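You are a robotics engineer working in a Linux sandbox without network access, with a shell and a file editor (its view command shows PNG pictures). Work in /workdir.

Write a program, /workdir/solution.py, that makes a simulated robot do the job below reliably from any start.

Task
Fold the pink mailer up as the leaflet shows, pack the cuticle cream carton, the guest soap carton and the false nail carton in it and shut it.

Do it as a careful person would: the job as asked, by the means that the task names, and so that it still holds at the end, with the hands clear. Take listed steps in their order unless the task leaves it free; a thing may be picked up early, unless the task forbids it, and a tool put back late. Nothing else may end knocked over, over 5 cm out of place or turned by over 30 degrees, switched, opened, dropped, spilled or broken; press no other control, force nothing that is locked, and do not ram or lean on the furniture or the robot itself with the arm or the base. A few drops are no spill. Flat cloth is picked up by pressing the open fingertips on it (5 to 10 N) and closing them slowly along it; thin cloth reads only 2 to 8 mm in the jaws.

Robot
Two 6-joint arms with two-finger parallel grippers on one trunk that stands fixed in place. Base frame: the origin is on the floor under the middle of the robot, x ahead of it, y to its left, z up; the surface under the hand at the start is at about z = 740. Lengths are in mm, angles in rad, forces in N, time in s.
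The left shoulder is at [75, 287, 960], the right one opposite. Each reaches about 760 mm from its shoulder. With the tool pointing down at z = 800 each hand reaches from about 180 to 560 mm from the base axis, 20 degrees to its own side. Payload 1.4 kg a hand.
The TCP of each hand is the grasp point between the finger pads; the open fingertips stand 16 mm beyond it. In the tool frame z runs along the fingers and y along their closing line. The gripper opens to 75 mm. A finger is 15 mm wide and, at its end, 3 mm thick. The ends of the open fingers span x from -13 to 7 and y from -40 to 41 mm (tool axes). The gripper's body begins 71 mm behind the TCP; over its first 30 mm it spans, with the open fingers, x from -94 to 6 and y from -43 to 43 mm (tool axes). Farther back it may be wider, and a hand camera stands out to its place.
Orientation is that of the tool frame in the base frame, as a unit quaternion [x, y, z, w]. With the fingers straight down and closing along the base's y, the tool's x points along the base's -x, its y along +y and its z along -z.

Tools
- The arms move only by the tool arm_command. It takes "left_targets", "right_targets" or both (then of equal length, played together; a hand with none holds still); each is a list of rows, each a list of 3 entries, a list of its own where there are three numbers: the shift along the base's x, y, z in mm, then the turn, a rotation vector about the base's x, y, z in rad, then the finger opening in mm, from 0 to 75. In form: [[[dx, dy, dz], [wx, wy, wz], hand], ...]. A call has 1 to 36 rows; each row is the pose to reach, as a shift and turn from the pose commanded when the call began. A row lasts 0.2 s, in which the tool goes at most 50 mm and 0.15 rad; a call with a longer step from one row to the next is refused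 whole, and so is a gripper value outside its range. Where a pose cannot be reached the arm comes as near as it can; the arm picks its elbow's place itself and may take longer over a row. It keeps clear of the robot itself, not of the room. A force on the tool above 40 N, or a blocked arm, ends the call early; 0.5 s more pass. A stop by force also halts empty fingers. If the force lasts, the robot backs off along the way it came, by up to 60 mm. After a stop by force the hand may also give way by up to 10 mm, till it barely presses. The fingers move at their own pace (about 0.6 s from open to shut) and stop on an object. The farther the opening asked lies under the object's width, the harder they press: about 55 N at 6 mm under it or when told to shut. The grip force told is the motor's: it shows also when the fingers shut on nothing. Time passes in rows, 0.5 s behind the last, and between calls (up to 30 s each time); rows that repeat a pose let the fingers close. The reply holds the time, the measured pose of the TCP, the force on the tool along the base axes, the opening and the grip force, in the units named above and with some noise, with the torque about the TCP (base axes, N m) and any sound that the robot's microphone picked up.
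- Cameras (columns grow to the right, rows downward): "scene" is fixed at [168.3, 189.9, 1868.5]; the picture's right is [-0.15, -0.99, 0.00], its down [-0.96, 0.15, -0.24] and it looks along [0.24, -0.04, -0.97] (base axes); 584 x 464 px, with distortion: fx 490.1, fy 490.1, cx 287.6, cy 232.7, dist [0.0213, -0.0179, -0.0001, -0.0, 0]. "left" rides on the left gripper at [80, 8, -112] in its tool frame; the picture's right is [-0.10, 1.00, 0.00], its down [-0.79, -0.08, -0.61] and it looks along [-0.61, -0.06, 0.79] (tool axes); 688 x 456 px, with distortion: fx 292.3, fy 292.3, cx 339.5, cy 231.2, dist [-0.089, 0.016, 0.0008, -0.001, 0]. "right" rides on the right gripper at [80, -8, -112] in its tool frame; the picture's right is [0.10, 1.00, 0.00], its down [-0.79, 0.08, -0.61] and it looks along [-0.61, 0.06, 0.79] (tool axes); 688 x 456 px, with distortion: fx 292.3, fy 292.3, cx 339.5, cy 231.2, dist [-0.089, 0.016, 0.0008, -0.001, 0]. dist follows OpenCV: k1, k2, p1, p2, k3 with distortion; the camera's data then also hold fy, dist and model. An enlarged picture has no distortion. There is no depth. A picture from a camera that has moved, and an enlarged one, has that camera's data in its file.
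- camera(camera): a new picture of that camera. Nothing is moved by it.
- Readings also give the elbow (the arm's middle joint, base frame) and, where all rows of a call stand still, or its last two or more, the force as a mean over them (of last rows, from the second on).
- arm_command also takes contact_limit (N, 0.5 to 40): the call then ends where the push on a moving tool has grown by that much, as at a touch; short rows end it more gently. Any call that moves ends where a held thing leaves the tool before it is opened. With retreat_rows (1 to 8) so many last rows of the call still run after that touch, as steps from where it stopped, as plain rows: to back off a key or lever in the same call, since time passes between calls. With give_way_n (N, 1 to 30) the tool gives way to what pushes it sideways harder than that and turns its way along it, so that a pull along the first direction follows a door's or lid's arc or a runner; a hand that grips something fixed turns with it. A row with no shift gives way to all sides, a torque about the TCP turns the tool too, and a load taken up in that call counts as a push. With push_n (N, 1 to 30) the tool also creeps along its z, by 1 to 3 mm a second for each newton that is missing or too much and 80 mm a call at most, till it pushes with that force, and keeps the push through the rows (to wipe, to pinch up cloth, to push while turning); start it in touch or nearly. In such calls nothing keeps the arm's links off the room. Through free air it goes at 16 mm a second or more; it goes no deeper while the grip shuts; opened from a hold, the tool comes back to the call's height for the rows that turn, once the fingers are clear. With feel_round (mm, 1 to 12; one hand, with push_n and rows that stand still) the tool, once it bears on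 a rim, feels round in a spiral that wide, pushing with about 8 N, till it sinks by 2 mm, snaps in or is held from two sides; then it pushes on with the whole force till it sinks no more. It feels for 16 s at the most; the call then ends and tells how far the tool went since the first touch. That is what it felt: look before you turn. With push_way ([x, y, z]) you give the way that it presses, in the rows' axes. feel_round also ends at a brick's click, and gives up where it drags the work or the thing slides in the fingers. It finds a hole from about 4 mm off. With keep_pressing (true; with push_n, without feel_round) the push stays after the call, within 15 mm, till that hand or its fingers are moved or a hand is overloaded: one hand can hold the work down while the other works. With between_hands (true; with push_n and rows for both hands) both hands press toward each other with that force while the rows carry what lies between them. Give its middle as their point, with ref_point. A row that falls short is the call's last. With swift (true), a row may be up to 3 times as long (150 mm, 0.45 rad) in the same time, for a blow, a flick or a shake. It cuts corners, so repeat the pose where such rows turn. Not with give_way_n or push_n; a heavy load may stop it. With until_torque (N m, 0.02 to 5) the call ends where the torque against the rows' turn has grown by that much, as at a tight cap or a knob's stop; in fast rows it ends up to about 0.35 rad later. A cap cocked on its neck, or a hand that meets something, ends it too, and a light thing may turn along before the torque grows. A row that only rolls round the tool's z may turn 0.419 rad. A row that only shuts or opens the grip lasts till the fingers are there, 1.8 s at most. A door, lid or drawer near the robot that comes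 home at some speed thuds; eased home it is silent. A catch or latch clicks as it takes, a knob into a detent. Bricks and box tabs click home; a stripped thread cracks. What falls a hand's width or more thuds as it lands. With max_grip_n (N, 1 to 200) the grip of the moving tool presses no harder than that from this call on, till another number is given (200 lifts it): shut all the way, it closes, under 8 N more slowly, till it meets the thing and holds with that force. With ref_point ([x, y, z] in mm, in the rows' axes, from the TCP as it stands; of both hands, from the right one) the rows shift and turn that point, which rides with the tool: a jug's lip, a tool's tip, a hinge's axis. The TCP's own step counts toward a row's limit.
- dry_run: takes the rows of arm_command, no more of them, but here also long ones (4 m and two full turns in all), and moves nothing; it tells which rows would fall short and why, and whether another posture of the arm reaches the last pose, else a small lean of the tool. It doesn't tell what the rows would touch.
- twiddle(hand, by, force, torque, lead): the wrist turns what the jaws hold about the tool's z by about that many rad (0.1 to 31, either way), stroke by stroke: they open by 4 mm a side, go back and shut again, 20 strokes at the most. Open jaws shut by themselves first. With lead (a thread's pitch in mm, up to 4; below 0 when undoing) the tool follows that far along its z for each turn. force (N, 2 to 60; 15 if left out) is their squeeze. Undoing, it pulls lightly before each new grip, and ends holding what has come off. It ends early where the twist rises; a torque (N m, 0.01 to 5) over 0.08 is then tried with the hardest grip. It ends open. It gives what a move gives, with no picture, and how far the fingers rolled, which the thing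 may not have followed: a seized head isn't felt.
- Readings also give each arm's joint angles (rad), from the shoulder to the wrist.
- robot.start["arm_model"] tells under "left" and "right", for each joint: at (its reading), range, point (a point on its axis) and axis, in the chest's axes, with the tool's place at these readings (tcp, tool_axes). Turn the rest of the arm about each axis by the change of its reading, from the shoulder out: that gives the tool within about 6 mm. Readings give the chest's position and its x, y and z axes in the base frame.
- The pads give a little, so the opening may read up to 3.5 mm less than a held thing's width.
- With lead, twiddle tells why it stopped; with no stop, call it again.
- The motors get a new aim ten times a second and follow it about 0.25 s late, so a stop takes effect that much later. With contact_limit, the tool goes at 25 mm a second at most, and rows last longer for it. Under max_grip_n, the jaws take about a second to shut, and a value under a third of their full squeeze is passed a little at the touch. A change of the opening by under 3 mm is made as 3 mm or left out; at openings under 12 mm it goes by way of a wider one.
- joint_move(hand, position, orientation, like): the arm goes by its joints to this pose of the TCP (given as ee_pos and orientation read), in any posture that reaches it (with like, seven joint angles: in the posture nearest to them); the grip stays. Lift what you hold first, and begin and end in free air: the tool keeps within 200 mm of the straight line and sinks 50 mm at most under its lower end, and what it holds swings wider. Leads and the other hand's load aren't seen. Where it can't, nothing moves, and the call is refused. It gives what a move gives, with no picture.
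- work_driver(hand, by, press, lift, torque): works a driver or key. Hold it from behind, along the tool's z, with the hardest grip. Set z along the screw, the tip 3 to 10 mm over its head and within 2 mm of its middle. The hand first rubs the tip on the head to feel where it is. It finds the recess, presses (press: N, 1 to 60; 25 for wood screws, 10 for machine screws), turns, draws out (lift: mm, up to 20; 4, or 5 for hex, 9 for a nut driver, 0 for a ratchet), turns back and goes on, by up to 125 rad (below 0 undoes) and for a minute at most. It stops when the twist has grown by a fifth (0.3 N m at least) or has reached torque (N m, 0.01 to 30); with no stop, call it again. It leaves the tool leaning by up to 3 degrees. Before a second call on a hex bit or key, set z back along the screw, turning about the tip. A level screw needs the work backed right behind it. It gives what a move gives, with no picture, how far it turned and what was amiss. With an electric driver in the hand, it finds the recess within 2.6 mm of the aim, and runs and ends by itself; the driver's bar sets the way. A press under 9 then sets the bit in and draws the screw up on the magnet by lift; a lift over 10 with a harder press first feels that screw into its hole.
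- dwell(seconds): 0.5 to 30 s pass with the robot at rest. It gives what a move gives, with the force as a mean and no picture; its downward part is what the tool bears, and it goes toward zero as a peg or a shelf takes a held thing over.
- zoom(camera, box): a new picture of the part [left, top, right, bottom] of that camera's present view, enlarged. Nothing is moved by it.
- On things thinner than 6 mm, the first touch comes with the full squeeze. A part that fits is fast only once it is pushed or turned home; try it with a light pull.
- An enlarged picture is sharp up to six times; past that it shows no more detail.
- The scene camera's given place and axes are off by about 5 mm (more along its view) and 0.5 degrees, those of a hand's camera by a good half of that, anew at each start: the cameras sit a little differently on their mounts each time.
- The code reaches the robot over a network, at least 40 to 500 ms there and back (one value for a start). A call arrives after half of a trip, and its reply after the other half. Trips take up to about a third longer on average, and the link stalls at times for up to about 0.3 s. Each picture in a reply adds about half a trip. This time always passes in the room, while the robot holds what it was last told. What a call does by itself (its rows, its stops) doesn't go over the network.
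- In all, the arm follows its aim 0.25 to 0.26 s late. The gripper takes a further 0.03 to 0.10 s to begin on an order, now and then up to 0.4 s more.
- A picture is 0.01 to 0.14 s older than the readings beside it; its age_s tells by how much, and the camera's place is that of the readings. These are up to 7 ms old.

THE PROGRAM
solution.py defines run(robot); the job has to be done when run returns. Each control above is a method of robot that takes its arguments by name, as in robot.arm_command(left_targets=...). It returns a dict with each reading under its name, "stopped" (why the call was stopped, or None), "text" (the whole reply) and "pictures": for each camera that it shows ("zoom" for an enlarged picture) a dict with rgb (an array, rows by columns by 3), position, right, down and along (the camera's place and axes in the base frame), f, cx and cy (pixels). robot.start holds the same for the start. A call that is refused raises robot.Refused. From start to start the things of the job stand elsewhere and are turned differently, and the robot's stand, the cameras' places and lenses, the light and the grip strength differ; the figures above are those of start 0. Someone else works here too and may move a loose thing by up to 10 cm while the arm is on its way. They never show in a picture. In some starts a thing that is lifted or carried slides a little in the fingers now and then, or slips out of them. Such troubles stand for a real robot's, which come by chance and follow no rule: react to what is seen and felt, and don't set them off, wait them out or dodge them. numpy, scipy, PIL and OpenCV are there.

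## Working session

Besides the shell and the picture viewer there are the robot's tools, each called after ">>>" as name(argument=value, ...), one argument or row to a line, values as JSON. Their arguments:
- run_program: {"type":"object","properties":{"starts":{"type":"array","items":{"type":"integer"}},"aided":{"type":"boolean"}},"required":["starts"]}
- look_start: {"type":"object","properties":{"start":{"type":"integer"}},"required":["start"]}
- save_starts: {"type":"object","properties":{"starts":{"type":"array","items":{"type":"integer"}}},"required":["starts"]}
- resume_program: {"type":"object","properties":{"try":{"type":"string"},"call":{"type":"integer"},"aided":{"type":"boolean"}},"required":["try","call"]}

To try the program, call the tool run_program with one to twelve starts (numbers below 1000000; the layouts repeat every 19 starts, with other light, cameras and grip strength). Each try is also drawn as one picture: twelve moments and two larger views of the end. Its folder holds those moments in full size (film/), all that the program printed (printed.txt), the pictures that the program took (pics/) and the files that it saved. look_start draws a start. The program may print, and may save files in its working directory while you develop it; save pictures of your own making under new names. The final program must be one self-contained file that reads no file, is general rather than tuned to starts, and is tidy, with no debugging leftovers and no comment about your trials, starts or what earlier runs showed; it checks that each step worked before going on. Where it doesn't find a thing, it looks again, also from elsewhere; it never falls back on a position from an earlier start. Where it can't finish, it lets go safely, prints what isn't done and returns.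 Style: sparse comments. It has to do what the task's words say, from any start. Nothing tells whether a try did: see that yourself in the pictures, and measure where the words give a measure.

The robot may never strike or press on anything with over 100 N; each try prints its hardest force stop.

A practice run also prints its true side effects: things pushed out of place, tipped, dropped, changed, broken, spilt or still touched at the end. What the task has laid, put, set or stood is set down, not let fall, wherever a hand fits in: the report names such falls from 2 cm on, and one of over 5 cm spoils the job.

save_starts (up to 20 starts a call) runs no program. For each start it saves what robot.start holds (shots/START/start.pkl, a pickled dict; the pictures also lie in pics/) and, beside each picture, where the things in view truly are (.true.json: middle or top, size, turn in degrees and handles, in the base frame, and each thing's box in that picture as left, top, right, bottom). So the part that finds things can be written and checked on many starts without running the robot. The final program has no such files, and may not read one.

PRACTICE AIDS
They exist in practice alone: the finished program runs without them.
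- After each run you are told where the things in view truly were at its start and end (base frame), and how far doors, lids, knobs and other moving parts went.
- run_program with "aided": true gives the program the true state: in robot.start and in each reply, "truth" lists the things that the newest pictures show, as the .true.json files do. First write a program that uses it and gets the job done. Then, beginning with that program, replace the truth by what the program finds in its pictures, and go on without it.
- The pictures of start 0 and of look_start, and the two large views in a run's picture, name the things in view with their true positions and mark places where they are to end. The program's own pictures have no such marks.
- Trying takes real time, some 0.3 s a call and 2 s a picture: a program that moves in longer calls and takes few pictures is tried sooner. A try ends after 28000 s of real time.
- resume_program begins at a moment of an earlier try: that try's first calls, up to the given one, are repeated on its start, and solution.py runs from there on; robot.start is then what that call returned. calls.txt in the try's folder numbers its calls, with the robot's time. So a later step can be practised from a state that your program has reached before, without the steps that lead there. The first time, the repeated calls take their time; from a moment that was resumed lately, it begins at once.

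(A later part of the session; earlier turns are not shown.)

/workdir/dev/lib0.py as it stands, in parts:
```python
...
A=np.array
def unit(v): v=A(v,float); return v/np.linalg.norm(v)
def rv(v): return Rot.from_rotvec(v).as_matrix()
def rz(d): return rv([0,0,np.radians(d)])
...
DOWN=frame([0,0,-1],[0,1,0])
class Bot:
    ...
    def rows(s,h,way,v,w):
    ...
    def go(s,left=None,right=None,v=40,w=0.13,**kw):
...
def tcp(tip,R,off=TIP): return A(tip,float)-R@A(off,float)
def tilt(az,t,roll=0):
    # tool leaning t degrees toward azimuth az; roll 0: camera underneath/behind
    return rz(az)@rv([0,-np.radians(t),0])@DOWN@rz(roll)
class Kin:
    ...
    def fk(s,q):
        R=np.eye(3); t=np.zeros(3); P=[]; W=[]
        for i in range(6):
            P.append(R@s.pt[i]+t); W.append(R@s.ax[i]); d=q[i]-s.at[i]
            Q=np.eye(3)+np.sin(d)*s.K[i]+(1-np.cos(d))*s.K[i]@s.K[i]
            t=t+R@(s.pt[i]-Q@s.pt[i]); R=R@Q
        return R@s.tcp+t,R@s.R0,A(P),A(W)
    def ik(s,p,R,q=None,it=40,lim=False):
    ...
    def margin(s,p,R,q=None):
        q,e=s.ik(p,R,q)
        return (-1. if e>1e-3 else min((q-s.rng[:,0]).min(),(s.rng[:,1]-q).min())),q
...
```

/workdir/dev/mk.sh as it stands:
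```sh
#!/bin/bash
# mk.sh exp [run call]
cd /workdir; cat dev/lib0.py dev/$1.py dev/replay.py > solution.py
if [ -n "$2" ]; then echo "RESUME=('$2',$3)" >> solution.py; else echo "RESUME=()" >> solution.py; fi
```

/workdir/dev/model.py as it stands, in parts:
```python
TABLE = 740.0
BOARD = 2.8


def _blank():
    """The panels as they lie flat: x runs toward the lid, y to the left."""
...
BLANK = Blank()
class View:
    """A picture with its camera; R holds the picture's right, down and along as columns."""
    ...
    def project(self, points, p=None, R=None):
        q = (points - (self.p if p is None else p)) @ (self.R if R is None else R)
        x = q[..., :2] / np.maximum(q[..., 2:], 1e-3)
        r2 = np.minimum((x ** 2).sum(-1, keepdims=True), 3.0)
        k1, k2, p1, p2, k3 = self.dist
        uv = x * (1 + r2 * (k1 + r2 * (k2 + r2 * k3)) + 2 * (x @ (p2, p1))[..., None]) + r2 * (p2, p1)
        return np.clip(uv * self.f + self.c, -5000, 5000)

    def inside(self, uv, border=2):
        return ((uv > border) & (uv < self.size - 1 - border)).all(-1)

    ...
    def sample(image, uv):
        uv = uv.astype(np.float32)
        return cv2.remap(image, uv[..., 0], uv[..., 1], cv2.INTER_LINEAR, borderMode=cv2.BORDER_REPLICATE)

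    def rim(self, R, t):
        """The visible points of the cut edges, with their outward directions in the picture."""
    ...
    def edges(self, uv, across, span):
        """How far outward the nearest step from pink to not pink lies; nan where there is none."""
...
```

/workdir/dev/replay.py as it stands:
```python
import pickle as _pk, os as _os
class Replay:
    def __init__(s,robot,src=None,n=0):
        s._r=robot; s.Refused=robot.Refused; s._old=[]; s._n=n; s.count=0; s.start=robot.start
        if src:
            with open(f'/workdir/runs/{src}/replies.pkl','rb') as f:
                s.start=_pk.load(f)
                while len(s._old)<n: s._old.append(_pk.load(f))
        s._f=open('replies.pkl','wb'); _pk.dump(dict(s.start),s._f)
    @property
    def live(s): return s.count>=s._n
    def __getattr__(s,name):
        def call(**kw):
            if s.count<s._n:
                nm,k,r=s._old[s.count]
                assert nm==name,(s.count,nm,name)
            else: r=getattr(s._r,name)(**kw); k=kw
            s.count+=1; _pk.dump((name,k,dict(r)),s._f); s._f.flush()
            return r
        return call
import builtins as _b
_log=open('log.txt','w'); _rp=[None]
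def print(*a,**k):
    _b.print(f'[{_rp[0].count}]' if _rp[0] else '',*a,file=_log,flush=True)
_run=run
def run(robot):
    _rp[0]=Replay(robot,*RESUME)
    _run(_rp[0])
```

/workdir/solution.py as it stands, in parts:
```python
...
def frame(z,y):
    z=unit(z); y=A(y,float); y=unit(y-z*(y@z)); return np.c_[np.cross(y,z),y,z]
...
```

```bash
cd /workdir && cat > dev/e5.py <<'E'
def run(robot):
    b=Bot(robot); rng=np.random.default_rng(1); J=[0,1,3,4,5,6]
    b.go(left=[([330,520,950],DOWN,0)],right=[([380,-150,900],tilt(30,20),0)])
    out=[]; t0=time.time()
    while len(out)<500:
        c=A([rng.uniform(320,420),rng.uniform(80,220),850.]); Rr=tilt(rng.uniform(20,110),rng.uniform(10,45),0)@rz(rng.uniform(-100,100))
        if b.K['right'].margin(tcp(c,Rr),Rr,A(b.last['right_joint angles'])[J])[0]<0.15: continue
        try: b.go(right=[(tcp(c,Rr),Rr,rng.choice([0,75]))])
        except RuntimeError: continue
        n=0
        for _ in range(300):
            Rl=tilt(rng.uniform(-130,70),rng.uniform(0,45),0)@rz(rng.uniform(-110,110)); g=rng.choice([0,75])
            az=np.radians(rng.uniform(30,150)); u=A([np.cos(az),np.sin(az),rng.uniform(0,1)]); e=c+rng.uniform(-60,60,3)+[0,-50,0]
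            ok=True; rows=[]; Q=[]; h='left'
            q=A(b.last[h+'_joint angles'])[J]; p0,R0=b.cmd[h]
            for i in range(36):
                p=tcp(e+unit(u)*(35-i)*9,Rl); m,q=b.K[h].margin(p,Rl,q)
                if m<0.05: ok=False; break
                rows.append([(p-p0).tolist(),Rot.from_matrix(Rl@R0.T).as_rotvec().tolist(),float(g)]); Q.append(q)
            if not ok: continue
            r=robot.dry_run(left_targets=rows)
            out.append(dict(Q=Q,qr=A(b.last['right_joint angles'])[J],g=(g,b.grip['right']),text=r['text'])); n+=1
            if n==20: break
        pickle.dump(out,open('dry.pkl','wb'))
    print(len(out),time.time()-t0)
E
dev/mk.sh e5
```

```text
(no output)
```

>>> run_program(
  starts=[0],
)

```text
start 0: the program ran to its end; ended at 230 s after 526 calls; force stops 0; side effects: none; picture: runs/012_start0/film.png
truly, at the start (base frame, mm): pink mailer middle [381.0, 204.0, 741.0], turned -89.0 degrees; cuticle cream carton middle [433.0, -132.0, 753.0], turned 134.0 degrees; pink mailer top [385.0, 204.0, 743.0], turned -89.0 degrees; guest soap carton middle [389.0, -173.0, 752.0], turned 134.0 degrees; false nail carton middle [344.0, -216.0, 752.0], turned 134.0 degrees; gift tray middle [389.0, -173.0, 746.0], turned 134.0 degrees; pink mailer right front ear middle [301.0, 95.0, 741.0], turned to -0.0 degrees (shut 90.0, open 0.0); pink mailer right inner wall middle [384.0, 15.0, 741.0], turned to -0.0 degrees (shut 90.0, open 0.0); pink mailer front wall middle [299.0, 202.0, 741.0], turned to 0.0 degrees (shut 90.0, open 0.0); pink mailer right outer wall middle [383.0, 84.0, 741.0], turned to -0.0 degrees (shut 90.0, open 0.0); pink mailer right wall top middle [383.0, 49.0, 741.0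], turned to -0.0 degrees (shut 90.0, open 0.0); pink mailer right back ear middle [464.0, 97.0, 741.0], turned to 0.0 degrees (shut 90.0, open 0.0); pink mailer left front ear middle [298.0, 310.0, 741.0], turned to -0.0 degrees (shut 90.0, open 0.0); pink mailer back wall middle [464.0, 205.0, 741.0], turned to -0.0 degrees (shut 90.0, open 0.0); pink mailer left outer wall middle [379.0, 324.0, 741.0], turned to -0.0 degrees (shut 90.0, open 0.0); pink mailer left wall top middle [379.0, 358.0, 741.0], turned to -0.0 degrees (shut 90.0, open 0.0)
truly, at the end (base frame, mm): pink mailer middle [381.0, 204.0, 741.0], turned -89.0 degrees; cuticle cream carton middle [433.0, -132.0, 753.0], turned 134.0 degrees; pink mailer top [385.0, 204.0, 743.0], turned -89.0 degrees; guest soap carton middle [389.0, -173.0, 752.0], turned 134.0 degrees; false nail carton middle [344.0, -216.0, 752.0], turned 134.0 degrees; pink mailer right outer wall middle [383.0, 84.0, 741.0], turned to -0.0 degrees (shut 90.0, open 0.0); pink mailer right wall top middle [383.0, 49.0, 741.0], turned to -0.0 degrees (shut 90.0, open 0.0); pink mailer right back ear middle [464.0, 97.0, 741.0], turned to 0.0 degrees (shut 90.0, open 0.0); pink mailer right inner wall middle [384.0, 15.0, 741.0], turned to -0.0 degrees (shut 90.0, open 0.0); pink mailer right front ear middle [301.0, 95.0, 741.0], turned to -0.0 degrees (shut 90.0, open 0.0); pink mailer right lid wing middle [547.0, 106.0, 741.0], turned to 0.0 degrees (shut 90.0, open 0.0); pink mailer back wall middle [464.0, 205.0, 741.0], turned to -0.0 degrees (shut 90.0, open 0.0); pink mailer front wall middle [299.0, 202.0, 741.0], turned to 0.0 degrees (shut 90.0, open 0.0); pink mailer lid middle [546.0, 206.0, 741.0], turned to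 -0.0 degrees (shut 90.0, open 0.0); pink mailer left inner wall middle [378.0, 392.0, 741.0], turned to -0.0 degrees (shut 90.0, open 0.0); pink mailer left back ear middle [461.0, 312.0, 741.0], turned to 0.0 degrees (shut 90.0, open 0.0)
truly, parts that move: pink mailer right front ear turns from 90 (shut) to 0 (open) degrees: -0 at the start, -0 to -0 on the way, -0 at the end; pink mailer right inner wall turns from 90 (shut) to 0 (open) degrees: -0 at the start, -0 to -0 on the way, -0 at the end; pink mailer front wall turns from 90 (shut) to 0 (open) degrees: 0 at the start, 0 to 0 on the way, 0 at the end; pink mailer right outer wall turns from 90 (shut) to 0 (open) degrees: -0 at the start, -0 to -0 on the way, -0 at the end; pink mailer right wall top turns from 90 (shut) to 0 (open) degrees: -0 at the start, -0 to -0 on the way, -0 at the end; pink mailer right back ear turns from 90 (shut) to 0 (open) degrees: 0 at the start, 0 to 0 on the way, 0 at the end; pink mailer left front ear turns from 90 (shut) to 0 (open) degrees: -0 at the start, -0 to -0 on the way, -0 at the end; pink mailer back wall turns from 90 (shut) to 0 (open) degrees: -0 at the start, -0 to -0 on the way, -0 at the end
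```

```bash
cd /workdir && cat > tmp/dry4.py <<'E'
exec(open('dev/lib0.py').read())
import re
from scipy.optimize import least_squares
D=pickle.load(open('runs/012_start0/dry.pkl','rb')); st=pickle.load(open('shots/0/start.pkl','rb')); K={h:Kin(m) for h,m in st['arm_model'].items()}
def sph(h,q):
    p,R,P,W=K[h].fk(q); T=lambda v:p+R@A(v,float)
    o=[(0,P[2]+(P[3]-P[2])*t) for t in (.3,.5,.7,.85)]+[(1,P[3]),(2,(P[3]+P[4])/2),(3,P[4]),(4,P[5]),(5,T([-45,0,-95])),(6,T([80,0,-112])),(7,T([30,0,-125])),(9,T([-10,0,-20]))]
    o+=[(8,T([x,y,-70])) for x in (-75,-15) for y in (-30,30)]
    return A([k for k,_ in o]),A([p for _,p in o])
Dm=[];y=[]
for d in D:
    m=re.search(r'row (\d+): the arm would meet the other',d['text']); k,b=sph('right',d['qr'])
    if m:
        i=int(m.group(1))-1
        if i==0: continue
        Dm.append(np.linalg.norm(sph('left',d['Q'][i])[1][:,None]-b,axis=2)); y.append(1)
    elif 'every row' in d['text']:
        Dm.append(np.min([np.linalg.norm(sph('left',d['Q'][i])[1][:,None]-b,axis=2) for i in range(20,36,3)],0)); y.append(0)
Dm=A(Dm);y=A(y); print(len(y),y.sum())
print(np.percentile(Dm[y==0],1,axis=0).round().diagonal()); print(np.percentile(Dm[y==1],2,axis=0).round().diagonal())
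def gap(r): return (Dm-r[k][:,None]-r[k][None]).reshape(len(y),-1).min(1)
def res(r): g=gap(r); return np.where(y,g+4,np.minimum(g,0))
best=None
for s in range(10):
    r=least_squares(res,np.random.default_rng(s).uniform(20,50,10),loss='soft_l1',f_scale=5)
    if best is None or r.cost<best.cost: best=r
print(best.x); g=gap(best.x); print('boundary',np.percentile(g[y==1],[2,10,50,90,98])); print('free',np.percentile(g[y==0],[1,3,10,50]))
E
python3 tmp/dry4.py
```

```text
436 408
[263. 214. 175. 156. 149. 135.  94. 108.  75.  30.  29.  11.  60.  13.  30.  60.]
[293. 239. 189. 160. 134. 111.  80.  93.  69.  39.  37.  30.  36.  35.  31.  54.]
[ 40.9  58.4 -14.1  49.   24.8  -5.3  14.4   6.7  12.9   9.7]
boundary [-20.7 -14.4  -3.7   8.1  18.2]
free [-18.1 -17.7 -12.4   2.5]
```

```bash
cd /workdir
time python3 tmp/cal2.py 2>&1 | grep -v "^start[0-9]* [a-z]* \(g\|gs\|gk\|gb\) "
```

```text
start0 left       pos rms [0.85 1.78 0.95] rot [0.15 0.13 0.14]
start0 left gB    pos rms [0.44 0.65 0.4 ] rot [0.12 0.14 0.12]
start0 left gbsB  pos rms [0.43 0.43 0.32] rot [0.1  0.11 0.1 ]
    off [-0.76 -0.45  0.37 -0.82 -0.91  0.58] cam [-1.64 -0.34  1.69  0.24 -0.07 -0.05] 
    g [ 0.    0.08 -0.02  0.21  1.09  0.02] b [-0.12 -0.06 -0.07 -0.05 -0.06 -0.04] s [ 0.   -0.45  0.37  1.8   0.03  0.36] B [ 0.19 -0.82 -0.5   7.96 -1.8  -0.56]
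start0 right       pos rms [1.13 2.46 1.73] rot [0.34 0.24 0.19]
start0 right gB    pos rms [1.   1.01 0.75] rot [0.26 0.12 0.13]
start0 right gbsB  pos rms [0.77 0.97 0.58] rot [0.26 0.13 0.1 ]
    off [-1.43  0.4  -0.11  1.58  0.33  3.46] cam [-2.15  0.74 -0.82  0.05 -0.02  0.32] 
    g [ 0.    0.03  0.13  0.02 -0.07  0.01] b [-0.08 -0.14 -0.11 -0.04 -0.09 -0.06] s [-0.    0.4  -0.11  1.44  0.15  0.17] B [ 0.43 -1.15  1.44  4.92  9.51  6.4 ]
start16 left       pos rms [1.6  3.26 1.62] rot [0.18 0.2  0.16]
start16 left gB    pos rms [0.65 0.87 0.36] rot [0.16 0.11 0.15]
start16 left gbsB  pos rms [0.62 0.65 0.3 ] rot [0.13 0.1  0.11]
    off [-0.54 -0.3   0.77  0.52  0.58  3.71] cam [ 0.58 -2.97 -4.94 -0.12  0.58 -1.21] 
    g [-0.    0.04  0.05  0.41  0.33  0.01] b [-0.12 -0.07 -0.04  0.   -0.11 -0.07] s [-0.   -0.3   0.77  1.52 -0.01  0.  ] B [ 0.14 -0.64 -0.44 16.33 -2.67  3.98]
start16 right       pos rms [1.16 1.55 0.84] rot [0.17 0.15 0.16]
start16 right gB    pos rms [0.68 1.03 0.44] rot [0.12 0.14 0.15]
start16 right gbsB  pos rms [0.44 0.75 0.4 ] rot [0.09 0.13 0.12]
    off [-1.1   0.46 -1.4   4.59 -1.48 -0.8 ] cam [ 0.47 -0.18 -1.38 -0.23  0.49 -0.41] 
    g [-0.   -0.01  0.24  0.35  1.14 -0.01] b [-0.1  -0.03 -0.   -0.07 -0.16 -0.12] s [ 0.    0.46 -1.4  -1.79 -0.14  0.06] B [-0.24 -0.51  0.67  1.15  1.45 -4.9 ]
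real	0m54.558s
user	1m29.558s
sys	0m0.068s
```

```bash
cd /workdir && cat > tmp/stiff.py <<'E'
exec(open('dev/lib0.py').read())
import sys
np.set_printoptions(precision=2)
J=[0,1,3,4,5,6]
for run in sys.argv[1:]:
    f=open(f'runs/{run}/replies.pkl','rb'); st=pickle.load(f); L=[]
    while 1:
        try: L.append(pickle.load(f))
        except EOFError: break
    for h in ('left','right'):
        K=Kin(st['arm_model'][h]); cp=A(st[h+'_ee_pos']); cR=Rot.from_quat(st[h+'_orientation']).as_matrix(); qc=A(st[h+'_joint angles'])[J]
        D=[]
        for nm,k,r in L:
            if nm!='arm_command': continue
            if 'out of reach' in r['text']: break
            if h+'_targets' in k:
                row=k[h+'_targets'][-1]; cp=cp+row[0]; cR=rv(row[1])@cR
            q=A(r[h+'_joint angles'])[J]; qc,_=K.ik(cp,cR,q)
            p,R,P,W=K.fk(q); F=A(r[h+'_contact_force']); T=A(r[h+'_ft_torque'])
            D.append((qc-q,-(np.cross(W,p-P)@F/1000+W@T),F))
        E,T,F=[A(x) for x in zip(*D)]
        print(run,h,len(E),'Fmax',abs(F).max(0))
        for j in range(6):
            c=np.polyfit(E[:,j],T[:,j],1); print('  j',j+1,'k %.1f off %.2f rms %.2f range %.2f..%.2f'%(*c,np.std(T[:,j]-np.polyval(c,E[:,j])),T[:,j].min(),T[:,j].max()))
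E
python3 tmp/stiff.py 009_start0 007_start0; cat tmp/maps.py | head -40; python3 - <<'E'
import json,glob
for s in range(19):
    T={}
    for f in glob.glob(f'/workdir/shots/{s}/pics/*.true.json'):
        j=json.load(open(f)); j=j if isinstance(j,list) else j.get('things',j)
        for t in j:
            if 'centre' in t or 'middle' in t: T.setdefault(t['name'],t)
    m=T.get('pink mailer',{}); t=T.get('gift tray',{})
    print(s,m.get('centre'),m.get('yaw'),t.get('centre'),t.get('yaw'),t.get('size'),[k for k in T if 'mailer' not in k and 'carton' not in k and 'tray' not in k])
E
```

```text
009_start0 left 22 Fmax [4.4 6.6 6.2]
  j 1 k 144.4 off 0.22 rms 0.41 range -0.38..2.05
  j 2 k -7.2 off 0.31 rms 0.41 range -0.31..1.55
  j 3 k 40.2 off 0.40 rms 0.76 range -1.17..1.83
  j 4 k 17.9 off 0.06 rms 0.73 range -1.07..1.38
  j 5 k 17.2 off 0.09 rms 0.13 range -1.00..0.16
  j 6 k 9.5 off 0.03 rms 0.04 range -0.10..0.31
009_start0 right 22 Fmax [ 6.4  7.9 13.8]
  j 1 k 91.9 off 0.10 rms 0.33 range -0.79..0.52
  j 2 k 414.8 off -2.41 rms 1.75 range -0.75..5.83
  j 3 k 151.1 off 0.91 rms 0.67 range -1.71..2.36
  j 4 k 17.8 off -0.17 rms 0.50 range -1.39..0.42
  j 5 k 7.8 off 0.09 rms 0.09 range -0.05..0.40
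  j 6 k 0.1 off -0.08 rms 0.04 range -0.15..0.02
exec(open('dev/lib0.py').read()); exec(open('dev/model.py').read())
ims=[]
for s in range(19):
    st=pickle.load(open(f'shots/{s}/start.pkl','rb')); V=View(st['pictures']['scene'])
    X,Y=np.meshgrid(np.arange(850,50,-3.),np.arange(720,-420,-3.),indexing='ij')
    im=V.sample(st['pictures']['scene']['rgb'],V.project(np.stack([X,Y,X*0+740],-1)))[:,:,::-1].copy()
    for x in (200,400,600): cv2.line(im,(0,(850-x)//3),(999,(850-x)//3),(0,160,0),1)
    for y in (0,300,600): cv2.line(im,((720-y)//3,0),((720-y)//3,999),(0,160,0),1)
    cv2.putText(im,str(s),(4,20),0,0.7,(0,0,255),2); ims.append(im)
ims.append(im*0)
cv2.imwrite('tmp/a.png',np.vstack([np.hstack(ims[i:i+5]) for i in range(0,20,5)]))
0 [381.0, 204.0, 741.0] -89.0 [389.0, -173.0, 746.0] 134.0 [160.0, 200.0, 12.0] []
1 [401.0, 115.0, 741.0] -65.0 [359.0, -290.0, 746.0] 120.0 [160.0, 200.0, 12.0] []
2 [436.0, 195.0, 741.0] -128.0 None None None ['folded purple t-shirt']
3 [420.0, 247.0, 741.0] -68.0 None None None ['folded purple t-shirt']
4 [378.0, 148.0, 741.0] -47.0 [430.0, -250.0, 746.0] -9.0 [160.0, 200.0, 12.0] []
5 [423.0, 272.0, 741.0] -80.0 None None None ['folded purple t-shirt']
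6 [379.0, 259.0, 741.0] -62.0 None None None ['folded purple t-shirt']
7 [463.0, 207.0, 741.0] -104.0 [395.0, -136.0, 746.0] -79.0 [160.0, 200.0, 12.0] []
8 [336.0, 212.0, 741.0] -100.0 [309.0, -131.0, 746.0] -97.0 [160.0, 200.0, 12.0] []
9 [278.0, 152.0, 741.0] -94.0 [391.0, -160.0, 746.0] 88.0 [160.0, 200.0, 12.0] []
10 [415.0, 318.0, 741.0] -101.0 None None None ['folded purple t-shirt']
11 [369.0, 80.0, 741.0] -63.0 [406.0, -294.0, 746.0] -79.0 [160.0, 200.0, 12.0] []
12 [391.0, 178.0, 741.0] -92.0 None None None ['folded purple t-shirt']
13 [387.0, 356.0, 741.0] -20.0 [370.0, -112.0, 746.0] -99.0 [160.0, 200.0, 12.0] []
14 [307.0, 283.0, 741.0] -99.0 [336.0, -128.0, 746.0] -46.0 [160.0, 200.0, 12.0] []
15 [390.0, 280.0, 741.0] -74.0 None None None ['folded purple t-shirt']
16 [344.0, 99.0, 741.0] -61.0 [384.0, -253.0, 746.0] 60.0 [160.0, 200.0, 12.0] []
17 [337.0, 390.0, 741.0] 131.0 [362.0, -58.0, 746.0] -104.0 [160.0, 200.0, 12.0] []
18 [365.0, 193.0, 741.0] -61.0 [304.0, -81.0, 746.0] 92.0 [160.0, 200.0, 12.0] []Traceback (most recent call last):
  File "/workdir/tmp/stiff.py", line 6, in <module>
    f=open(f'runs/{run}/replies.pkl','rb'); st=pickle.load(f); L=[]
FileNotFoundError: [Errno 2] No such file or directory: 'runs/007_start0/replies.pkl'
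```

```bash
cd /workdir && python3 tmp/maps.py
```

```text
(no output)
```

View /workdir/tmp/a.png

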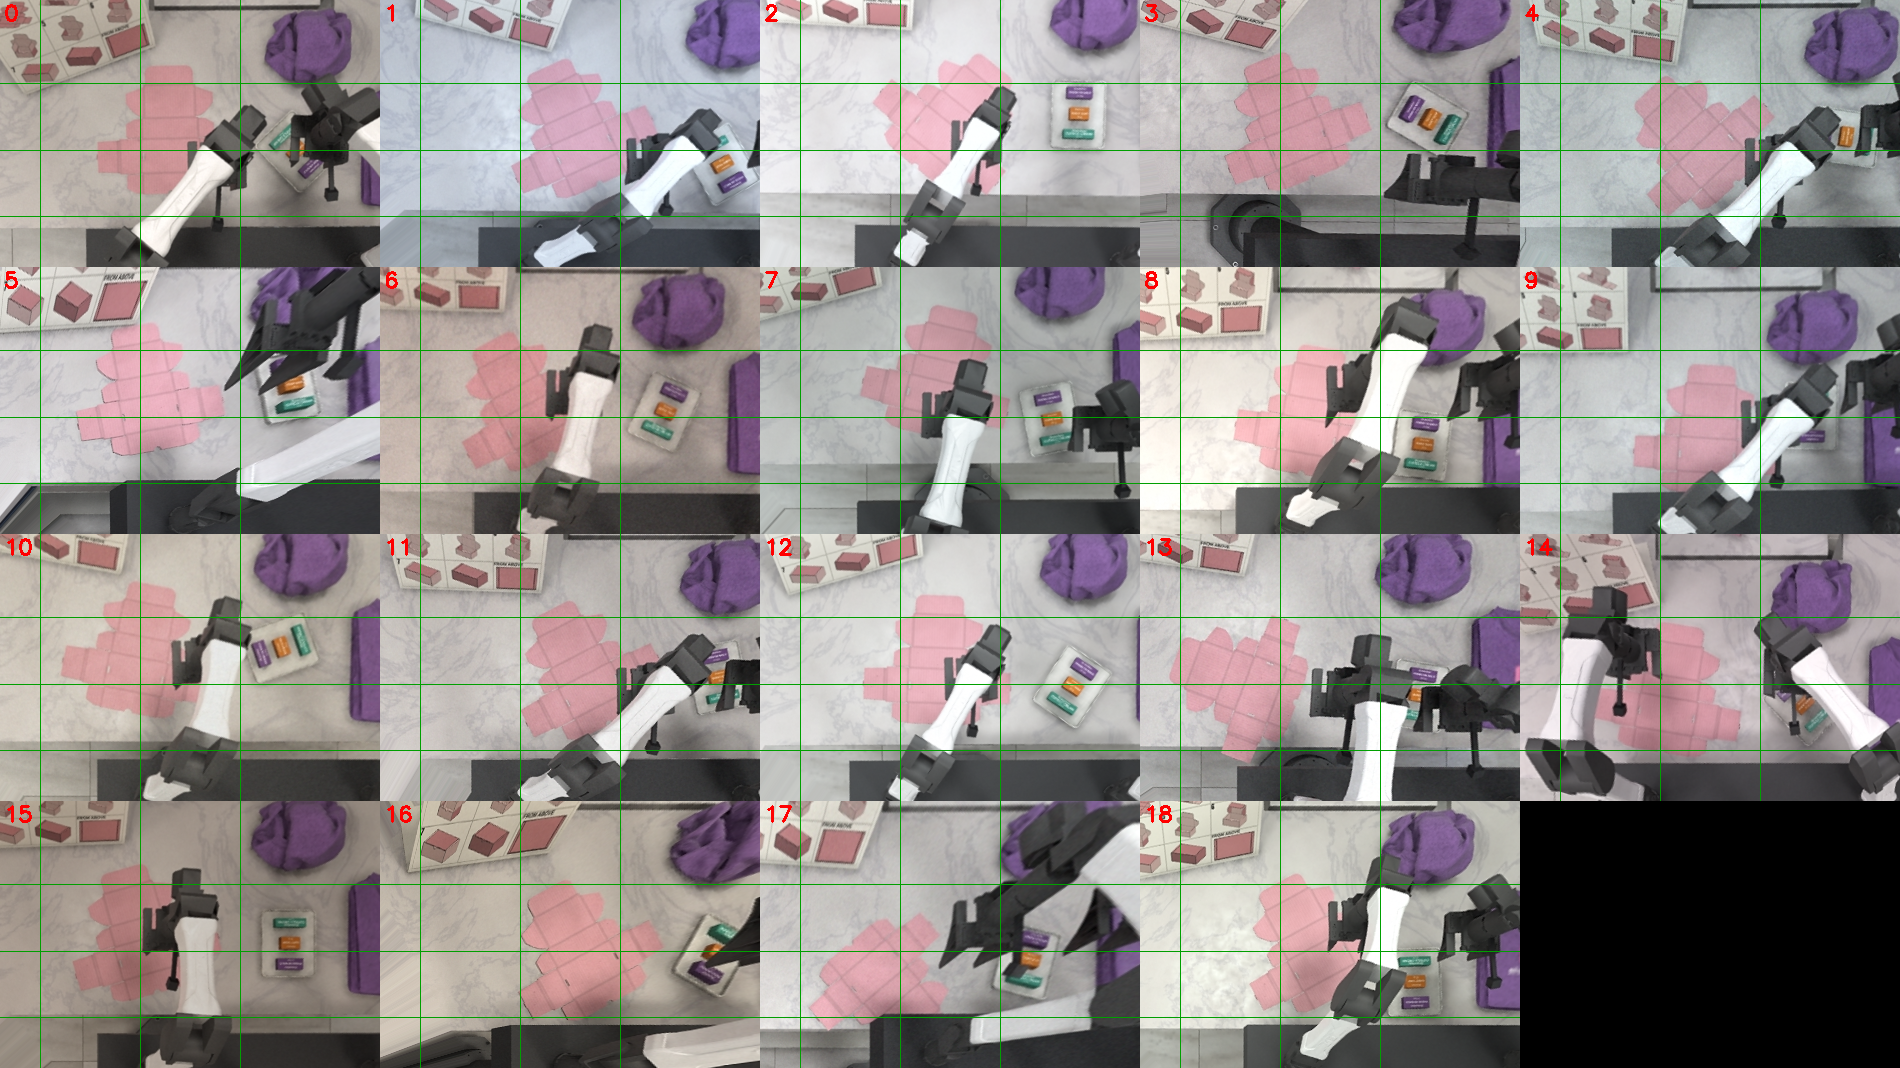

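```bash
cd /workdir && cat > dev/c0_base.py <<'E'
import cv2
import numpy as np
from scipy.spatial.transform import Rotation as Rot

TABLE = 740.0
BOARD = 2.8
UP = np.array([0.0, 0.0, 1.0])
DOWN = np.diag([-1.0, 1.0, -1.0])


class Failed(Exception):
    """A step that could not be done."""


def vec(*values):
    return np.array(values, float)


def rv(rotvec):
    return Rot.from_rotvec(rotvec).as_matrix()


def rz(degrees):
    return rv([0, 0, np.radians(degrees)])


def log(R):
    return Rot.from_matrix(R).as_rotvec()


def heading(degrees):
    return rz(degrees)[:, 0]


def bearing(v):
    return np.degrees(np.arctan2(v[1], v[0]))


def wrap(degrees):
    return (degrees + 180) % 360 - 180


def hand(facing=0.0, ahead=0.0, left=0.0):
    """A hand whose camera is opposite to `facing`, its fingertips swung ahead and to the left."""
    return rz(facing) @ rv([0, -np.radians(ahead), 0]) @ rv([np.radians(left), 0, 0]) @ DOWN


E
cat > dev/c1_arm.py <<'E'
class Chain:
    """An arm's kinematics in closed form: a swivel, three pitch joints, a wrist swing and a roll."""

    def __init__(self, model, chest):
        joints = [0, 1, 3, 4, 5, 6]
        at, limits, point, axis = (np.array(model[k], float)[joints] for k in ('at', 'range', 'point', 'axis'))
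        point, tcp = point + chest, np.add(model['tcp'], chest)
        R = Rot.from_matrix(np.transpose(model['tool_axes'])).as_matrix()
        self.foot = point[0] * (1, 1, 0)
        swivel = bearing(axis[1]) - 90
        radial = heading(swivel)
        wrist = point[5] + axis[5] * ((point[4] - point[5]) @ axis[5])
        self.tool = (tcp - wrist) @ R
        wrist_angles = Rot.from_matrix(rz(-swivel) @ R @ DOWN).as_euler('YXZ')
        plane = [(p - self.foot) @ radial - 1j * p[2] for p in (*point[1:4], wrist)]
        self.shoulder, self.links = plane[0], np.diff(plane)
        self.links[2] *= np.exp(-1j * wrist_angles[0])
        self.bend = np.angle(self.links[1] / self.links[0])
        self.zero = vec(np.radians(swivel), 0, 0, *wrist_angles)
        sign = np.sign([axis[0, 2], 1, 1, 1, axis[4] @ radial, -axis[5] @ R[:, 2]])
        self.limits = np.sort(self.zero[:, None] + sign[:, None] * (limits - at[:, None]), axis=1)
        self.limits[2] = 0.3 - self.bend, 2.75 - at[2]

    def fk(self, q):
        """Tool position and rotation, and a point on and the direction of each joint axis."""
        pitch = np.cumsum(q[1:4])
        plane = self.shoulder + np.cumsum([0, *(self.links * np.exp(1j * pitch))])
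        swivel = rz(np.degrees(q[0]))
        points = self.foot + np.outer(plane.real, swivel[:, 0]) - np.outer(plane.imag, UP)
        R = swivel @ Rot.from_euler('YXZ', [pitch[2], q[4], q[5]]).as_matrix() @ DOWN
        swing = swivel[:, 0] * np.cos(pitch[2]) - UP * np.sin(pitch[2])
        axes = np.array([UP, *[swivel[:, 1]] * 3, swing, -R[:, 2]])
        return points[3] + R @ self.tool, R, np.array([self.foot, *points, points[3]]), axes

    def ik(self, p, R):
        wrist = p - R @ self.tool - self.foot
        swivel = bearing(wrist)
        pitch, swing, roll = Rot.from_matrix(rz(-swivel) @ R @ DOWN).as_euler('YXZ')
        span = np.hypot(*wrist[:2]) - 1j * wrist[2] - self.shoulder - self.links[2] * np.exp(1j * pitch)
        a, b = abs(self.links[:2])
        elbow = np.arccos(np.clip((abs(span) ** 2 - a * a - b * b) / (2 * a * b), -1, 1)) - self.bend
        upper = np.angle(span / (self.links[0] + self.links[1] * np.exp(1j * elbow)))
        return vec(np.radians(swivel), upper, elbow, pitch - upper - elbow, swing, roll)

    def slack(self, q):
        return min((q - self.limits[:, 0]).min(), (self.limits[:, 1] - q).min())


class Pose:
    """Where a fingertip is to be: finger 0 is the middle, +1 and -1 the pads on either side."""

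    def __init__(self, tip, R, grip=0.0, finger=0, force=(0, 0, 0)):
        self.tip, self.R, self.grip, self.finger = np.array(tip, float), R, grip, finger
        self.force = np.array(force, float)

    @property
    def offset(self):
        return vec(0, self.finger * self.grip / 2, 16)

    @property
    def tcp(self):
        return self.tip - self.R @ self.offset

    def but(self, shift=(0, 0, 0), **changes):
        return Pose(**{**vars(self), 'tip': self.tip + shift, **changes})

    def toward(self, other, share):
        def mix(a, b):
            return a + (b - a) * share
        return Pose(mix(self.tip, other.tip), rv(log(other.R @ self.R.T) * share) @ self.R,
                    mix(self.grip, other.grip), mix(self.finger, other.finger), mix(self.force, other.force))


class Arm:
    """One arm with the errors of its readings: joint zeros, sag, the base's place and the camera's."""

    STIFFNESS = vec(80, 80, 80, 40, 10, 10) * 1000
    FRICTION = np.radians([0.12, 0.15, 0.15, 0.33, 0.33, 0.4])
    PLAY = np.radians(0.08)
    SPREAD = np.r_[np.radians([1, 1, 1, 2.5, 1.5, 2.5]), [5e-6] * 2, np.radians([0.8] * 3), [8] * 3,
                   np.radians([0.4] * 3), [2.5] * 3]

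    def __init__(self, name, start):
        self.name = name
        self.chain = Chain(start['arm_model'][name], vec(*start['chest position']).round(-1))
        self.error = np.zeros(len(self.SPREAD))
        self.lead = np.zeros(6)
        self.read(start)
        self.let_rest()
        self.goal = self.now(Pose(UP, DOWN, self.opening))

    def read(self, reply):
        self.p = vec(*reply[self.name + '_ee_pos'])
        self.R = Rot.from_quat(reply[self.name + '_orientation']).as_matrix()
        self.opening = reply[self.name + '_opening']
        self.felt = vec(*reply[self.name + '_contact_force'])
        self.q = self.chain.ik(self.p, self.R)

    def let_rest(self):
        """With nothing touched, the reading tells what the motors were last told."""
        self.told = self.chain.fk(self.q + self.lead)[:2]

    def levers(self, q):
        p, _, points, _ = self.chain.fk(q)
        return (p - points[1:3]) @ heading(np.degrees(q[0])) - 300

    def true(self, q):
        q = q + self.error[:6] + self.PLAY * -self.lead / self.FRICTION
        q[1:3] += self.error[6:8] * self.levers(q)
        p, R = self.chain.fk(q)[:2]
        base, pivot = rv(self.error[8:11]), self.chain.foot + UP * 900
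        return base @ (p - pivot) + pivot + self.error[11:14], base @ R

    def twists(self, eye, eye_axes):
        """How each error turns and shifts the hand's camera."""
        _, _, points, axes = self.chain.fk(self.q)
        turn = np.r_[axes, axes[1:3] * self.levers(self.q)[:, None], np.eye(3), np.zeros((3, 3)),
                     eye_axes.T, np.zeros((3, 3))]
        about = np.r_[points, points[1:3], [self.chain.foot + UP * 900] * 6, [eye] * 6]
        shift = np.cross(about, turn)
        shift[11:14], shift[17:20] = np.eye(3), eye_axes.T
        return np.c_[turn, shift]

    def eye(self, p, R):
        """The true place of the camera that is read at p, R."""
        tcp, tool = self.true(self.q)
        fix = tool @ self.R.T
        return tcp + fix @ (p - self.p + R @ self.error[17:20]), fix @ R @ rv(self.error[14:17])

    def now(self, like=None):
        """The true present pose, told by the same fingertip as the goal."""
        like = like or self.goal
        p, R = self.true(self.q)
        return like.but(tip=p + R @ like.offset, R=R, force=(0, 0, 0))

    def joints(self, pose):
        p, R = pose.tcp, pose.R
        for _ in range(3):
            q = self.chain.ik(p, R)
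            true_p, true_R = self.true(q)
            p, R = p + pose.tcp - true_p, pose.R @ true_R.T @ R
        return self.chain.ik(p, R)

    def reaches(self, *poses, slack=0.03):
        return all(self.chain.slack(self.joints(pose)) > slack for pose in poses)

    def rows(self, poses):
        """Rows that lead the soft joints through the poses, ahead by their friction and the force."""
        out = []
        (p0, R0), before = self.told, self.joints(self.goal)
        for pose in poses:
            q = self.joints(pose)
            self.lead = np.clip(self.lead + 3 * (q - before), -self.FRICTION, self.FRICTION)
            before = q
            p, R, points, axes = self.chain.fk(q)
            torque = np.cross(axes, p + R @ pose.offset - points) @ pose.force
            p, R = self.told = self.chain.fk(q + self.lead + torque / self.STIFFNESS)[:2]
            out.append([(p - p0).tolist(), log(R @ R0.T).tolist(), float(np.clip(pose.grip, 0, 75))])
        self.goal = poses[-1]
        return out


class Arms:
    """Both arms, moved in true coordinates."""

    def __init__(self, robot):
        self.robot = robot
        self.left, self.right = Arm('left', robot.start), Arm('right', robot.start)

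    def call(self, control, **arguments):
        reply = getattr(self.robot, control)(**arguments)
        if 'left_ee_pos' in reply:
            self.left.read(reply)
            self.right.read(reply)
        return reply

    def move(self, paths, speed=35.0, **options):
        """Plays {arm: poses}, speed in mm a row; False if the robot cut it short."""
        steps = {}
        for arm, path in paths.items():
            steps[arm], at = [], arm.goal
            for pose in path:
                n = int(np.ceil(max(np.linalg.norm(pose.tcp - at.tcp) / speed,
                                    np.linalg.norm(log(pose.R @ at.R.T)) / min(0.11, 0.015 * speed),
                                    np.linalg.norm(pose.force - at.force) / 3, 0.5)))
                steps[arm] += [at.toward(pose, (i + 1) / n) for i in range(n)]
                at = pose
            if not arm.reaches(*steps[arm], slack=0):
                raise Failed(f'the {arm.name} hand cannot reach {pose.tip.round()}')
        count = max(map(len, steps.values()))
        for first in range(0, count, 36):
            rows = range(first, min(count, first + 36))
            targets = {arm.name + '_targets': arm.rows([poses[min(i, len(poses) - 1)] for i in rows])
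                       for arm, poses in steps.items()}
            reply = self.call('arm_command', **targets, **options)
            if reply['stopped'] or 'out of reach' in reply['text']:
                print('CUT', reply['stopped'], [l for l in reply['text'].split('\n') if 'reach' in l])
                for arm in steps:
                    arm.let_rest()
                    arm.goal = arm.now()
                return False
        return True

    def settle(self, *arms, within=0.8):
        """Brings hands that touch nothing onto their goals."""
        for _ in range(5):
            off = {arm: [arm.goal] * 2 for arm in arms if np.linalg.norm(arm.now().tip - arm.goal.tip) > within}
            if not off:
                break
            for arm in off:
                arm.let_rest()
                arm.goal = arm.now()
            self.move(off)


E
python3 - <<'E'
src=open('/workdir/dev/model.py').read()
src=src.replace("TABLE = 740.0\nBOARD = 2.8\n\n\n","")
open('/workdir/dev/c2_blank.py','w').write(src+'\n\n')
E
cat > dev/c3_world.py <<'E'
class World:
    """What is known of the mailer and of the cameras' errors, as one Gaussian estimate."""

    def __init__(self, arms):
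        self.arms = arms
        n = len(Arm.SPREAD)
        self.slots = {'place': slice(0, 3), 'angles': slice(3, 20), 'scene': slice(20, 26),
                      'left': slice(26, 26 + n), 'right': slice(26 + n, 26 + 2 * n)}
        self.x = np.zeros(26 + 2 * n)
        self.C = np.diag(np.r_[[1e3] * 3, [0] * 17, np.radians([0.5] * 3), [6] * 3, Arm.SPREAD, Arm.SPREAD] ** 2)
        self.place, self.angles = self.x[self.slots['place']], self.x[self.slots['angles']]
        for arm in (arms.left, arms.right):
            arm.error = self.x[self.slots[arm.name]]

    def frames(self):
        return BLANK.frames(self.place, self.angles)

    def point(self, x, y, z=0.0):
        """From the mailer's axes, z above the table, to the base frame."""
        return vec(*self.place[:2], TABLE) + rz(self.place[2]) @ (x, y, z)

    def doubt(self, mm=0.0, **angles):
        """Forgets what a push may have changed."""
        self.C[range(3), range(3)] += vec(mm, mm, mm / 2) ** 2
        for name, spread in angles.items():
            i = 3 + BLANK.index[name]
            self.C[i, i] += spread ** 2

    def view(self, camera, box=None):
        reply = self.arms.call('zoom', camera=camera, box=box) if box else self.arms.call('camera', camera=camera)
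        view = View(reply['pictures']['zoom' if box else camera])
        view.camera, view.told = camera, (view.p, view.R)
        self.aim(view)
        return view

    def aim(self, view, jitter=np.zeros(6)):
        """Puts the view's camera where it truly is; gives the twists of the errors behind that."""
        twists = np.zeros((len(self.x) + 6, 6))
        slot = self.slots[view.camera]
        if view.camera == 'scene':
            p, R = view.told[0] + self.x[slot][3:], rv(self.x[slot][:3]) @ view.told[1]
            about = p
        else:
            arm = getattr(self.arms, view.camera)
            p, R = arm.eye(*view.told)
            twists[slot], about = arm.twists(p, R), arm.p
        twists[-6:] = np.block([[np.eye(3), np.cross(about, np.eye(3))], [np.zeros((3, 3)), np.eye(3)]])
        if view.camera == 'scene':
            twists[slot] = twists[-6:]
        view.p, view.R = about + rv(jitter[:3]) @ (p - about) + jitter[3:], rv(jitter[:3]) @ R
        return twists

    def slopes(self, view, twists, R, t, own, points, across):
        """How far each edge point moves across its edge in the picture for each unknown."""
        uv = view.project(points)
        pull = np.stack([((view.project(points + step) - uv) * across).sum(1) for step in np.eye(3)], 1)
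        wrench = np.c_[np.cross(points, pull), pull]
        J = -wrench @ twists.T
        axes = np.radians(np.r_[[UP], np.einsum('nij,nj->ni', R, BLANK.axis)])
        pivots = np.r_[t[:1], np.einsum('nij,nj->ni', R, BLANK.pivot) + t]
        J[:, :2] = pull[:, :2]
        J[:, 2:20] = wrench @ np.c_[axes, np.cross(pivots, axes)].T
        J[:, 3:20] *= BLANK.chain[own]
        return J

    def fit(self, view):
        """Moves the estimate onto the edges seen; gives the share of the predicted edges that were found."""
        n = len(self.x)
        noise = np.r_[np.radians([0.12] * 3), [0.5] * 3] * (0.1 if view.camera == 'scene' else 1)
        prior, C0 = np.r_[self.x, np.zeros(6)], np.diag(np.r_[np.zeros(n), noise ** 2])
        C0[:n, :n] = self.C
        x, C = prior, C0
        for shrink in (1, 0.7, 0.45, 0.3, 0.2, 0.1, 0, 0):
            twists = self.aim(view, x[n:])
            R, t = self.frames()
            own, points, uv, across = view.rim(R, t)
            if len(own) < 12:
                break
            J = self.slopes(view, twists, R, t, own, points, across)
            reach = np.clip(3 * shrink * np.sqrt((J @ C0 * J).sum(1)), 3, 40)
            miss = view.edges(uv, across, reach.max())
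            found = abs(miss) < reach
            J, miss, scale = J[found], miss[found], reach[found] / 5
            target, left = miss + J @ (x - prior), miss
            for _ in range(4):
                weight = 1 / (1 + (left / scale) ** 2) / (1.5 * scale) ** 2
                C = np.linalg.solve(np.eye(n + 6) + C0 @ (J.T * weight) @ J, C0)
                step = C @ (J.T @ (weight * target))
                left = target - J @ step
            x = prior + step
            self.x[:] = x[:n]
        else:
            share = (abs(left) < 1.2).sum() / len(own)
            self.last = (share, len(own), np.median(abs(left)) if len(left) else 9, x[n:])
            if share > 0.3:
                self.C = (C + C.T)[:n, :n] / 2
                self.aim(view, x[n:])
                return share
        self.x[:] = prior[:n]
        self.aim(view)
        return 0.0

    def find_flat(self):
        """Looks for the flat blank anywhere on the table."""
        view, cell = self.view('scene'), 4.0
        x, y = np.meshgrid(np.arange(-200, 1100, cell), np.arange(-700, 1000, cell))
        uv = view.project(np.stack([x, y, np.full_like(x, TABLE)], -1))
        red, light = view.sample(view.red, uv), view.sample(view.light, uv)
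        pink = ((red > 0.2 * light) & (light > 0.4 * view.white) & view.inside(uv)).astype(np.float32)
        best = (0, None)
        for yaw in range(-180, 180, 3):
            shape = np.zeros((161, 161), np.float32)
            for poly in BLANK.outline:
                cv2.fillPoly(shape, [np.int32(poly @ rz(yaw)[:2, :2].T / cell + 80.5)], 1)
            shape = 2 * shape - cv2.dilate(shape, np.ones((11, 11)))
            _, score, _, (i, j) = cv2.minMaxLoc(cv2.matchTemplate(pink, shape, cv2.TM_CCORR))
            best = max(best, (score / (shape > 0).sum(), (x[j + 80, i + 80], y[j + 80, i + 80], yaw)))
        if best[0] < 0.4:
            return 0.0
        self.place[:] = best[1]
        self.C[:3], self.C[:, :3] = 0, 0
        self.doubt(15)
        return self.fit(view)


E
cat > dev/dbg.py <<'E'
import pickle, time
np.set_printoptions(precision=1, suppress=True, linewidth=200)
TRUTH = {}
PICS = []


def truth_of(reply):
    fresh = []
    for t in reply.get('truth') or []:
        if 'top' not in t:
            n = t['name'].replace('pink mailer ', '')
            TRUTH[n] = t
            fresh.append(n)
    return fresh


SHORT = {'front wall': 'front', 'back wall': 'back', 'lid': 'lid', 'tuck flap': 'flap'}
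for _s, _S in (('left', 'L'), ('right', 'R')):
    SHORT.update({_s + ' front ear': 'fear' + _S, _s + ' back ear': 'bear' + _S, _s + ' lid wing': 'wing' + _S,
                  _s + ' outer wall': 'outer' + _S, _s + ' wall top': 'top' + _S, _s + ' inner wall': 'inner' + _S})


def snap(w, cam, name, box=None):
    r = w.arms.call('zoom', camera=cam, box=box) if box else w.arms.call('camera', camera=cam)
    p = r['pictures']['zoom' if box else cam]
    fresh = truth_of(r)
    if name:
        cv2.imwrite(name + '.png', np.ascontiguousarray(p['rgb'][:, :, ::-1]))
    if cam == 'scene' and not box:
        w.scene = View(p)
    return fresh


def zoomat(w, P, rad, name=None):
    if not hasattr(w, 'scene'):
        snap(w, 'scene', None)
    u, v = w.scene.project(np.array(P, float))
    k = w.scene.f[0] * rad / np.linalg.norm(P - w.scene.p)
    return snap(w, 'scene', name, [int(max(0, u - k * 1.26)), int(max(0, v - k)), int(min(584, u + k * 1.26)), int(min(464, v + k))])


def angles(fresh):
    m = TRUTH.get('pink mailer', {})
    return f"{m.get('centre')} yaw {m.get('yaw', 0) + 90} tilt {m.get('tilt')} | " + ' '.join(
        SHORT.get(n, n) + '=%.0f' % TRUTH[n]['now'] for n in sorted(fresh) if abs(TRUTH[n].get('now', 0)) >= 0.5)


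def show(w, tag, *arms):
    for a in arms:
        n = a.now()
        loc = (n.tip - w.point(0, 0)) @ rz(w.place[2])
        print(tag, a.name[0], 'tip', loc, 'err', (n.tip - a.goal.tip) @ rz(w.place[2]), 'F', a.felt @ rz(w.place[2]), 'g', a.opening)


E
cat > dev/mk.sh <<'E'
#!/bin/bash
# mk.sh exp [run call]
cd /workdir; cat dev/c[0-9]_*.py dev/dbg.py dev/$1.py dev/replay.py > solution.py
if [ -n "$2" ]; then echo "RESUME=('$2',$3)" >> solution.py; else echo "RESUME=()" >> solution.py; fi
python3 -m py_compile solution.py
E
cat > tmp/load.py <<'E'
import glob
for _f in sorted(glob.glob('/workdir/dev/c[0-9]_*.py'))+['/workdir/dev/dbg.py']: exec(compile(open(_f).read(),_f,'exec'))
class Fake:
    def __init__(s,n=0): s.start=pickle.load(open(f'/workdir/shots/{n}/start.pkl','rb'))
    def camera(s,camera): return s.start
E
cat > tmp/t1.py <<'E'
exec(open('tmp/load.py').read())
import json
np.set_printoptions(precision=3)
for s in range(19):
    rb=Fake(s); ar=Arms(rb); w=World(ar)
    if s<2:
        for a in (ar.left,ar.right):
            p,R,P,W=a.chain.fk(a.q); print(p-a.p,log(R@a.R.T),a.q,rb.start[a.name+'_joint angles']); print(a.chain.limits.T,a.chain.tool)
    t=time.time(); sh=w.find_flat(); a=w.place.copy(); t=time.time()-t
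    sl=w.fit(w.view('left'))
    print(s,'%.2f %.2f %.1fs'%(sh,sl,t),a.round(1),w.place.round(1),getattr(w,'last',[0,0,0])[1:3])
E
python3 tmp/t1.py
```

```text
[-0.  0. -0.] [ 0. -0. -0.] [-0.701 -0.001  0.001 -0.01   0.001  0.693] [0.7, 0.159, 0.0, 1.529, 1.447, 1.571, 0.693]
[[-3.019 -1.695 -0.988 -2.99  -1.536 -2.06 ]
 [ 2.583  1.9    1.222  0.082  1.536  2.059]] [ 43.938   0.039 166.315]
[-0. -0.  0.] [-0. -0.  0.] [ 0.537 -0.002  0.002 -0.009  0.004 -0.529] [0.538, 0.265, 0.0, 1.525, 1.34, 1.566, 0.527]
[[-2.583 -1.802 -0.986 -2.886 -1.536 -2.059]
 [ 3.019  1.794  1.224  0.186  1.536  2.06 ]] [ 43.945   0.066 166.251]
0 0.57 0.70 0.2s [386.1 210.4   1.2] [384.  207.4   1.2] (396, np.float64(0.15336442414346863))
[-0. -0.  0.] [ 0.  0. -0.] [-0.823  0.001 -0.001 -0.007  0.004  0.813] [0.824, 0.41, 0.0, 1.325, 1.401, 1.576, 0.813]
[[-3.019 -1.946 -0.784 -2.944 -1.536 -2.059]
 [ 2.583  1.65   1.426  0.128  1.536  2.06 ]] [ 44.005   0.086 166.234]
[0. 0. 0.] [0. 0. 0.] [ 0.197 -0.002  0.002 -0.007  0.005 -0.189] [0.195, 0.133, 0.0, 1.487, 1.517, 1.564, 0.187]
[[-2.583 -1.668 -0.946 -3.059 -1.536 -2.059]
 [ 3.019  1.927  1.263  0.013  1.536  2.06 ]] [ 44.008  -0.026 166.365]
1 0.71 0.70 0.2s [395.3 119.3  24.3] [393.9 115.3  24.2] (396, np.float64(0.17346550708805353))
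2 0.52 0.69 0.2s [430.8 188.  -38.9] [429.5 188.7 -38.9] (396, np.float64(0.1886547861574419))
3 0.80 0.71 0.2s [416.9 253.1  21.9] [416.3 251.2  21.9] (396, np.float64(0.1844236177028813))
4 0.73 0.73 0.2s [379.4 154.9  42.8] [379.8 152.7  42.8] (396, np.float64(0.19762387480918342))
5 0.78 0.68 0.2s [419.2 270.8  10.1] [421.6 272.   10.3] (396, np.float64(0.15673190262865866))
6 0.54 0.72 0.2s [381.4 266.1  28. ] [381.9 261.4  28. ] (352, np.float64(0.1860051595221237))
7 0.59 0.67 0.2s [460.7 200.8 -13.2] [459.5 203.5 -13.1] (396, np.float64(0.13862217780785868))
8 0.49 0.73 0.2s [342.  217.   -9.7] [334.4 214.   -9.8] (396, np.float64(0.14018072349796906))
9 0.50 0.77 0.2s [286.8 162.5  -3.5] [287.3 159.9  -3.5] (348, np.float64(0.25206667114281345))
10 0.66 0.70 0.2s [422.4 319.  -11.1] [419.  318.9 -11.2] (396, np.float64(0.18677436294245275))
11 0.66 0.68 0.2s [376.3  89.3  27.2] [373.5  85.3  27.1] (396, np.float64(0.1934047365424918))
12 0.64 0.74 0.2s [392.7 192.   -2.1] [395.2 185.9  -2.2] (396, np.float64(0.1546617609112415))
13 0.81 0.76 0.2s [380.7 362.6  69.8] [383.3 360.5  69.9] (360, np.float64(0.16771669928897381))
14 0.63 0.81 0.2s [307.7 277.8  -9.4] [314.5 277.5  -9.5] (248, np.float64(0.2678500361373315))
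15 0.54 0.72 0.2s [384.6 285.3  15.7] [385.7 284.1  15.8] (363, np.float64(0.24684111382390617))
16 0.79 0.71 0.2s [341.7 105.1  28.8] [339.4 103.7  28.7] (396, np.float64(0.20831536822251584))
17 0.59 0.71 0.2s [ 338.6  385.2 -139.5] [ 336.5  384.7 -139.6] (347, np.float64(0.2257435238944805))
18 0.54 0.67 0.2s [360.7 188.6  28.3] [356.8 189.5  28.3] (351, np.float64(0.21985406232624705))
```

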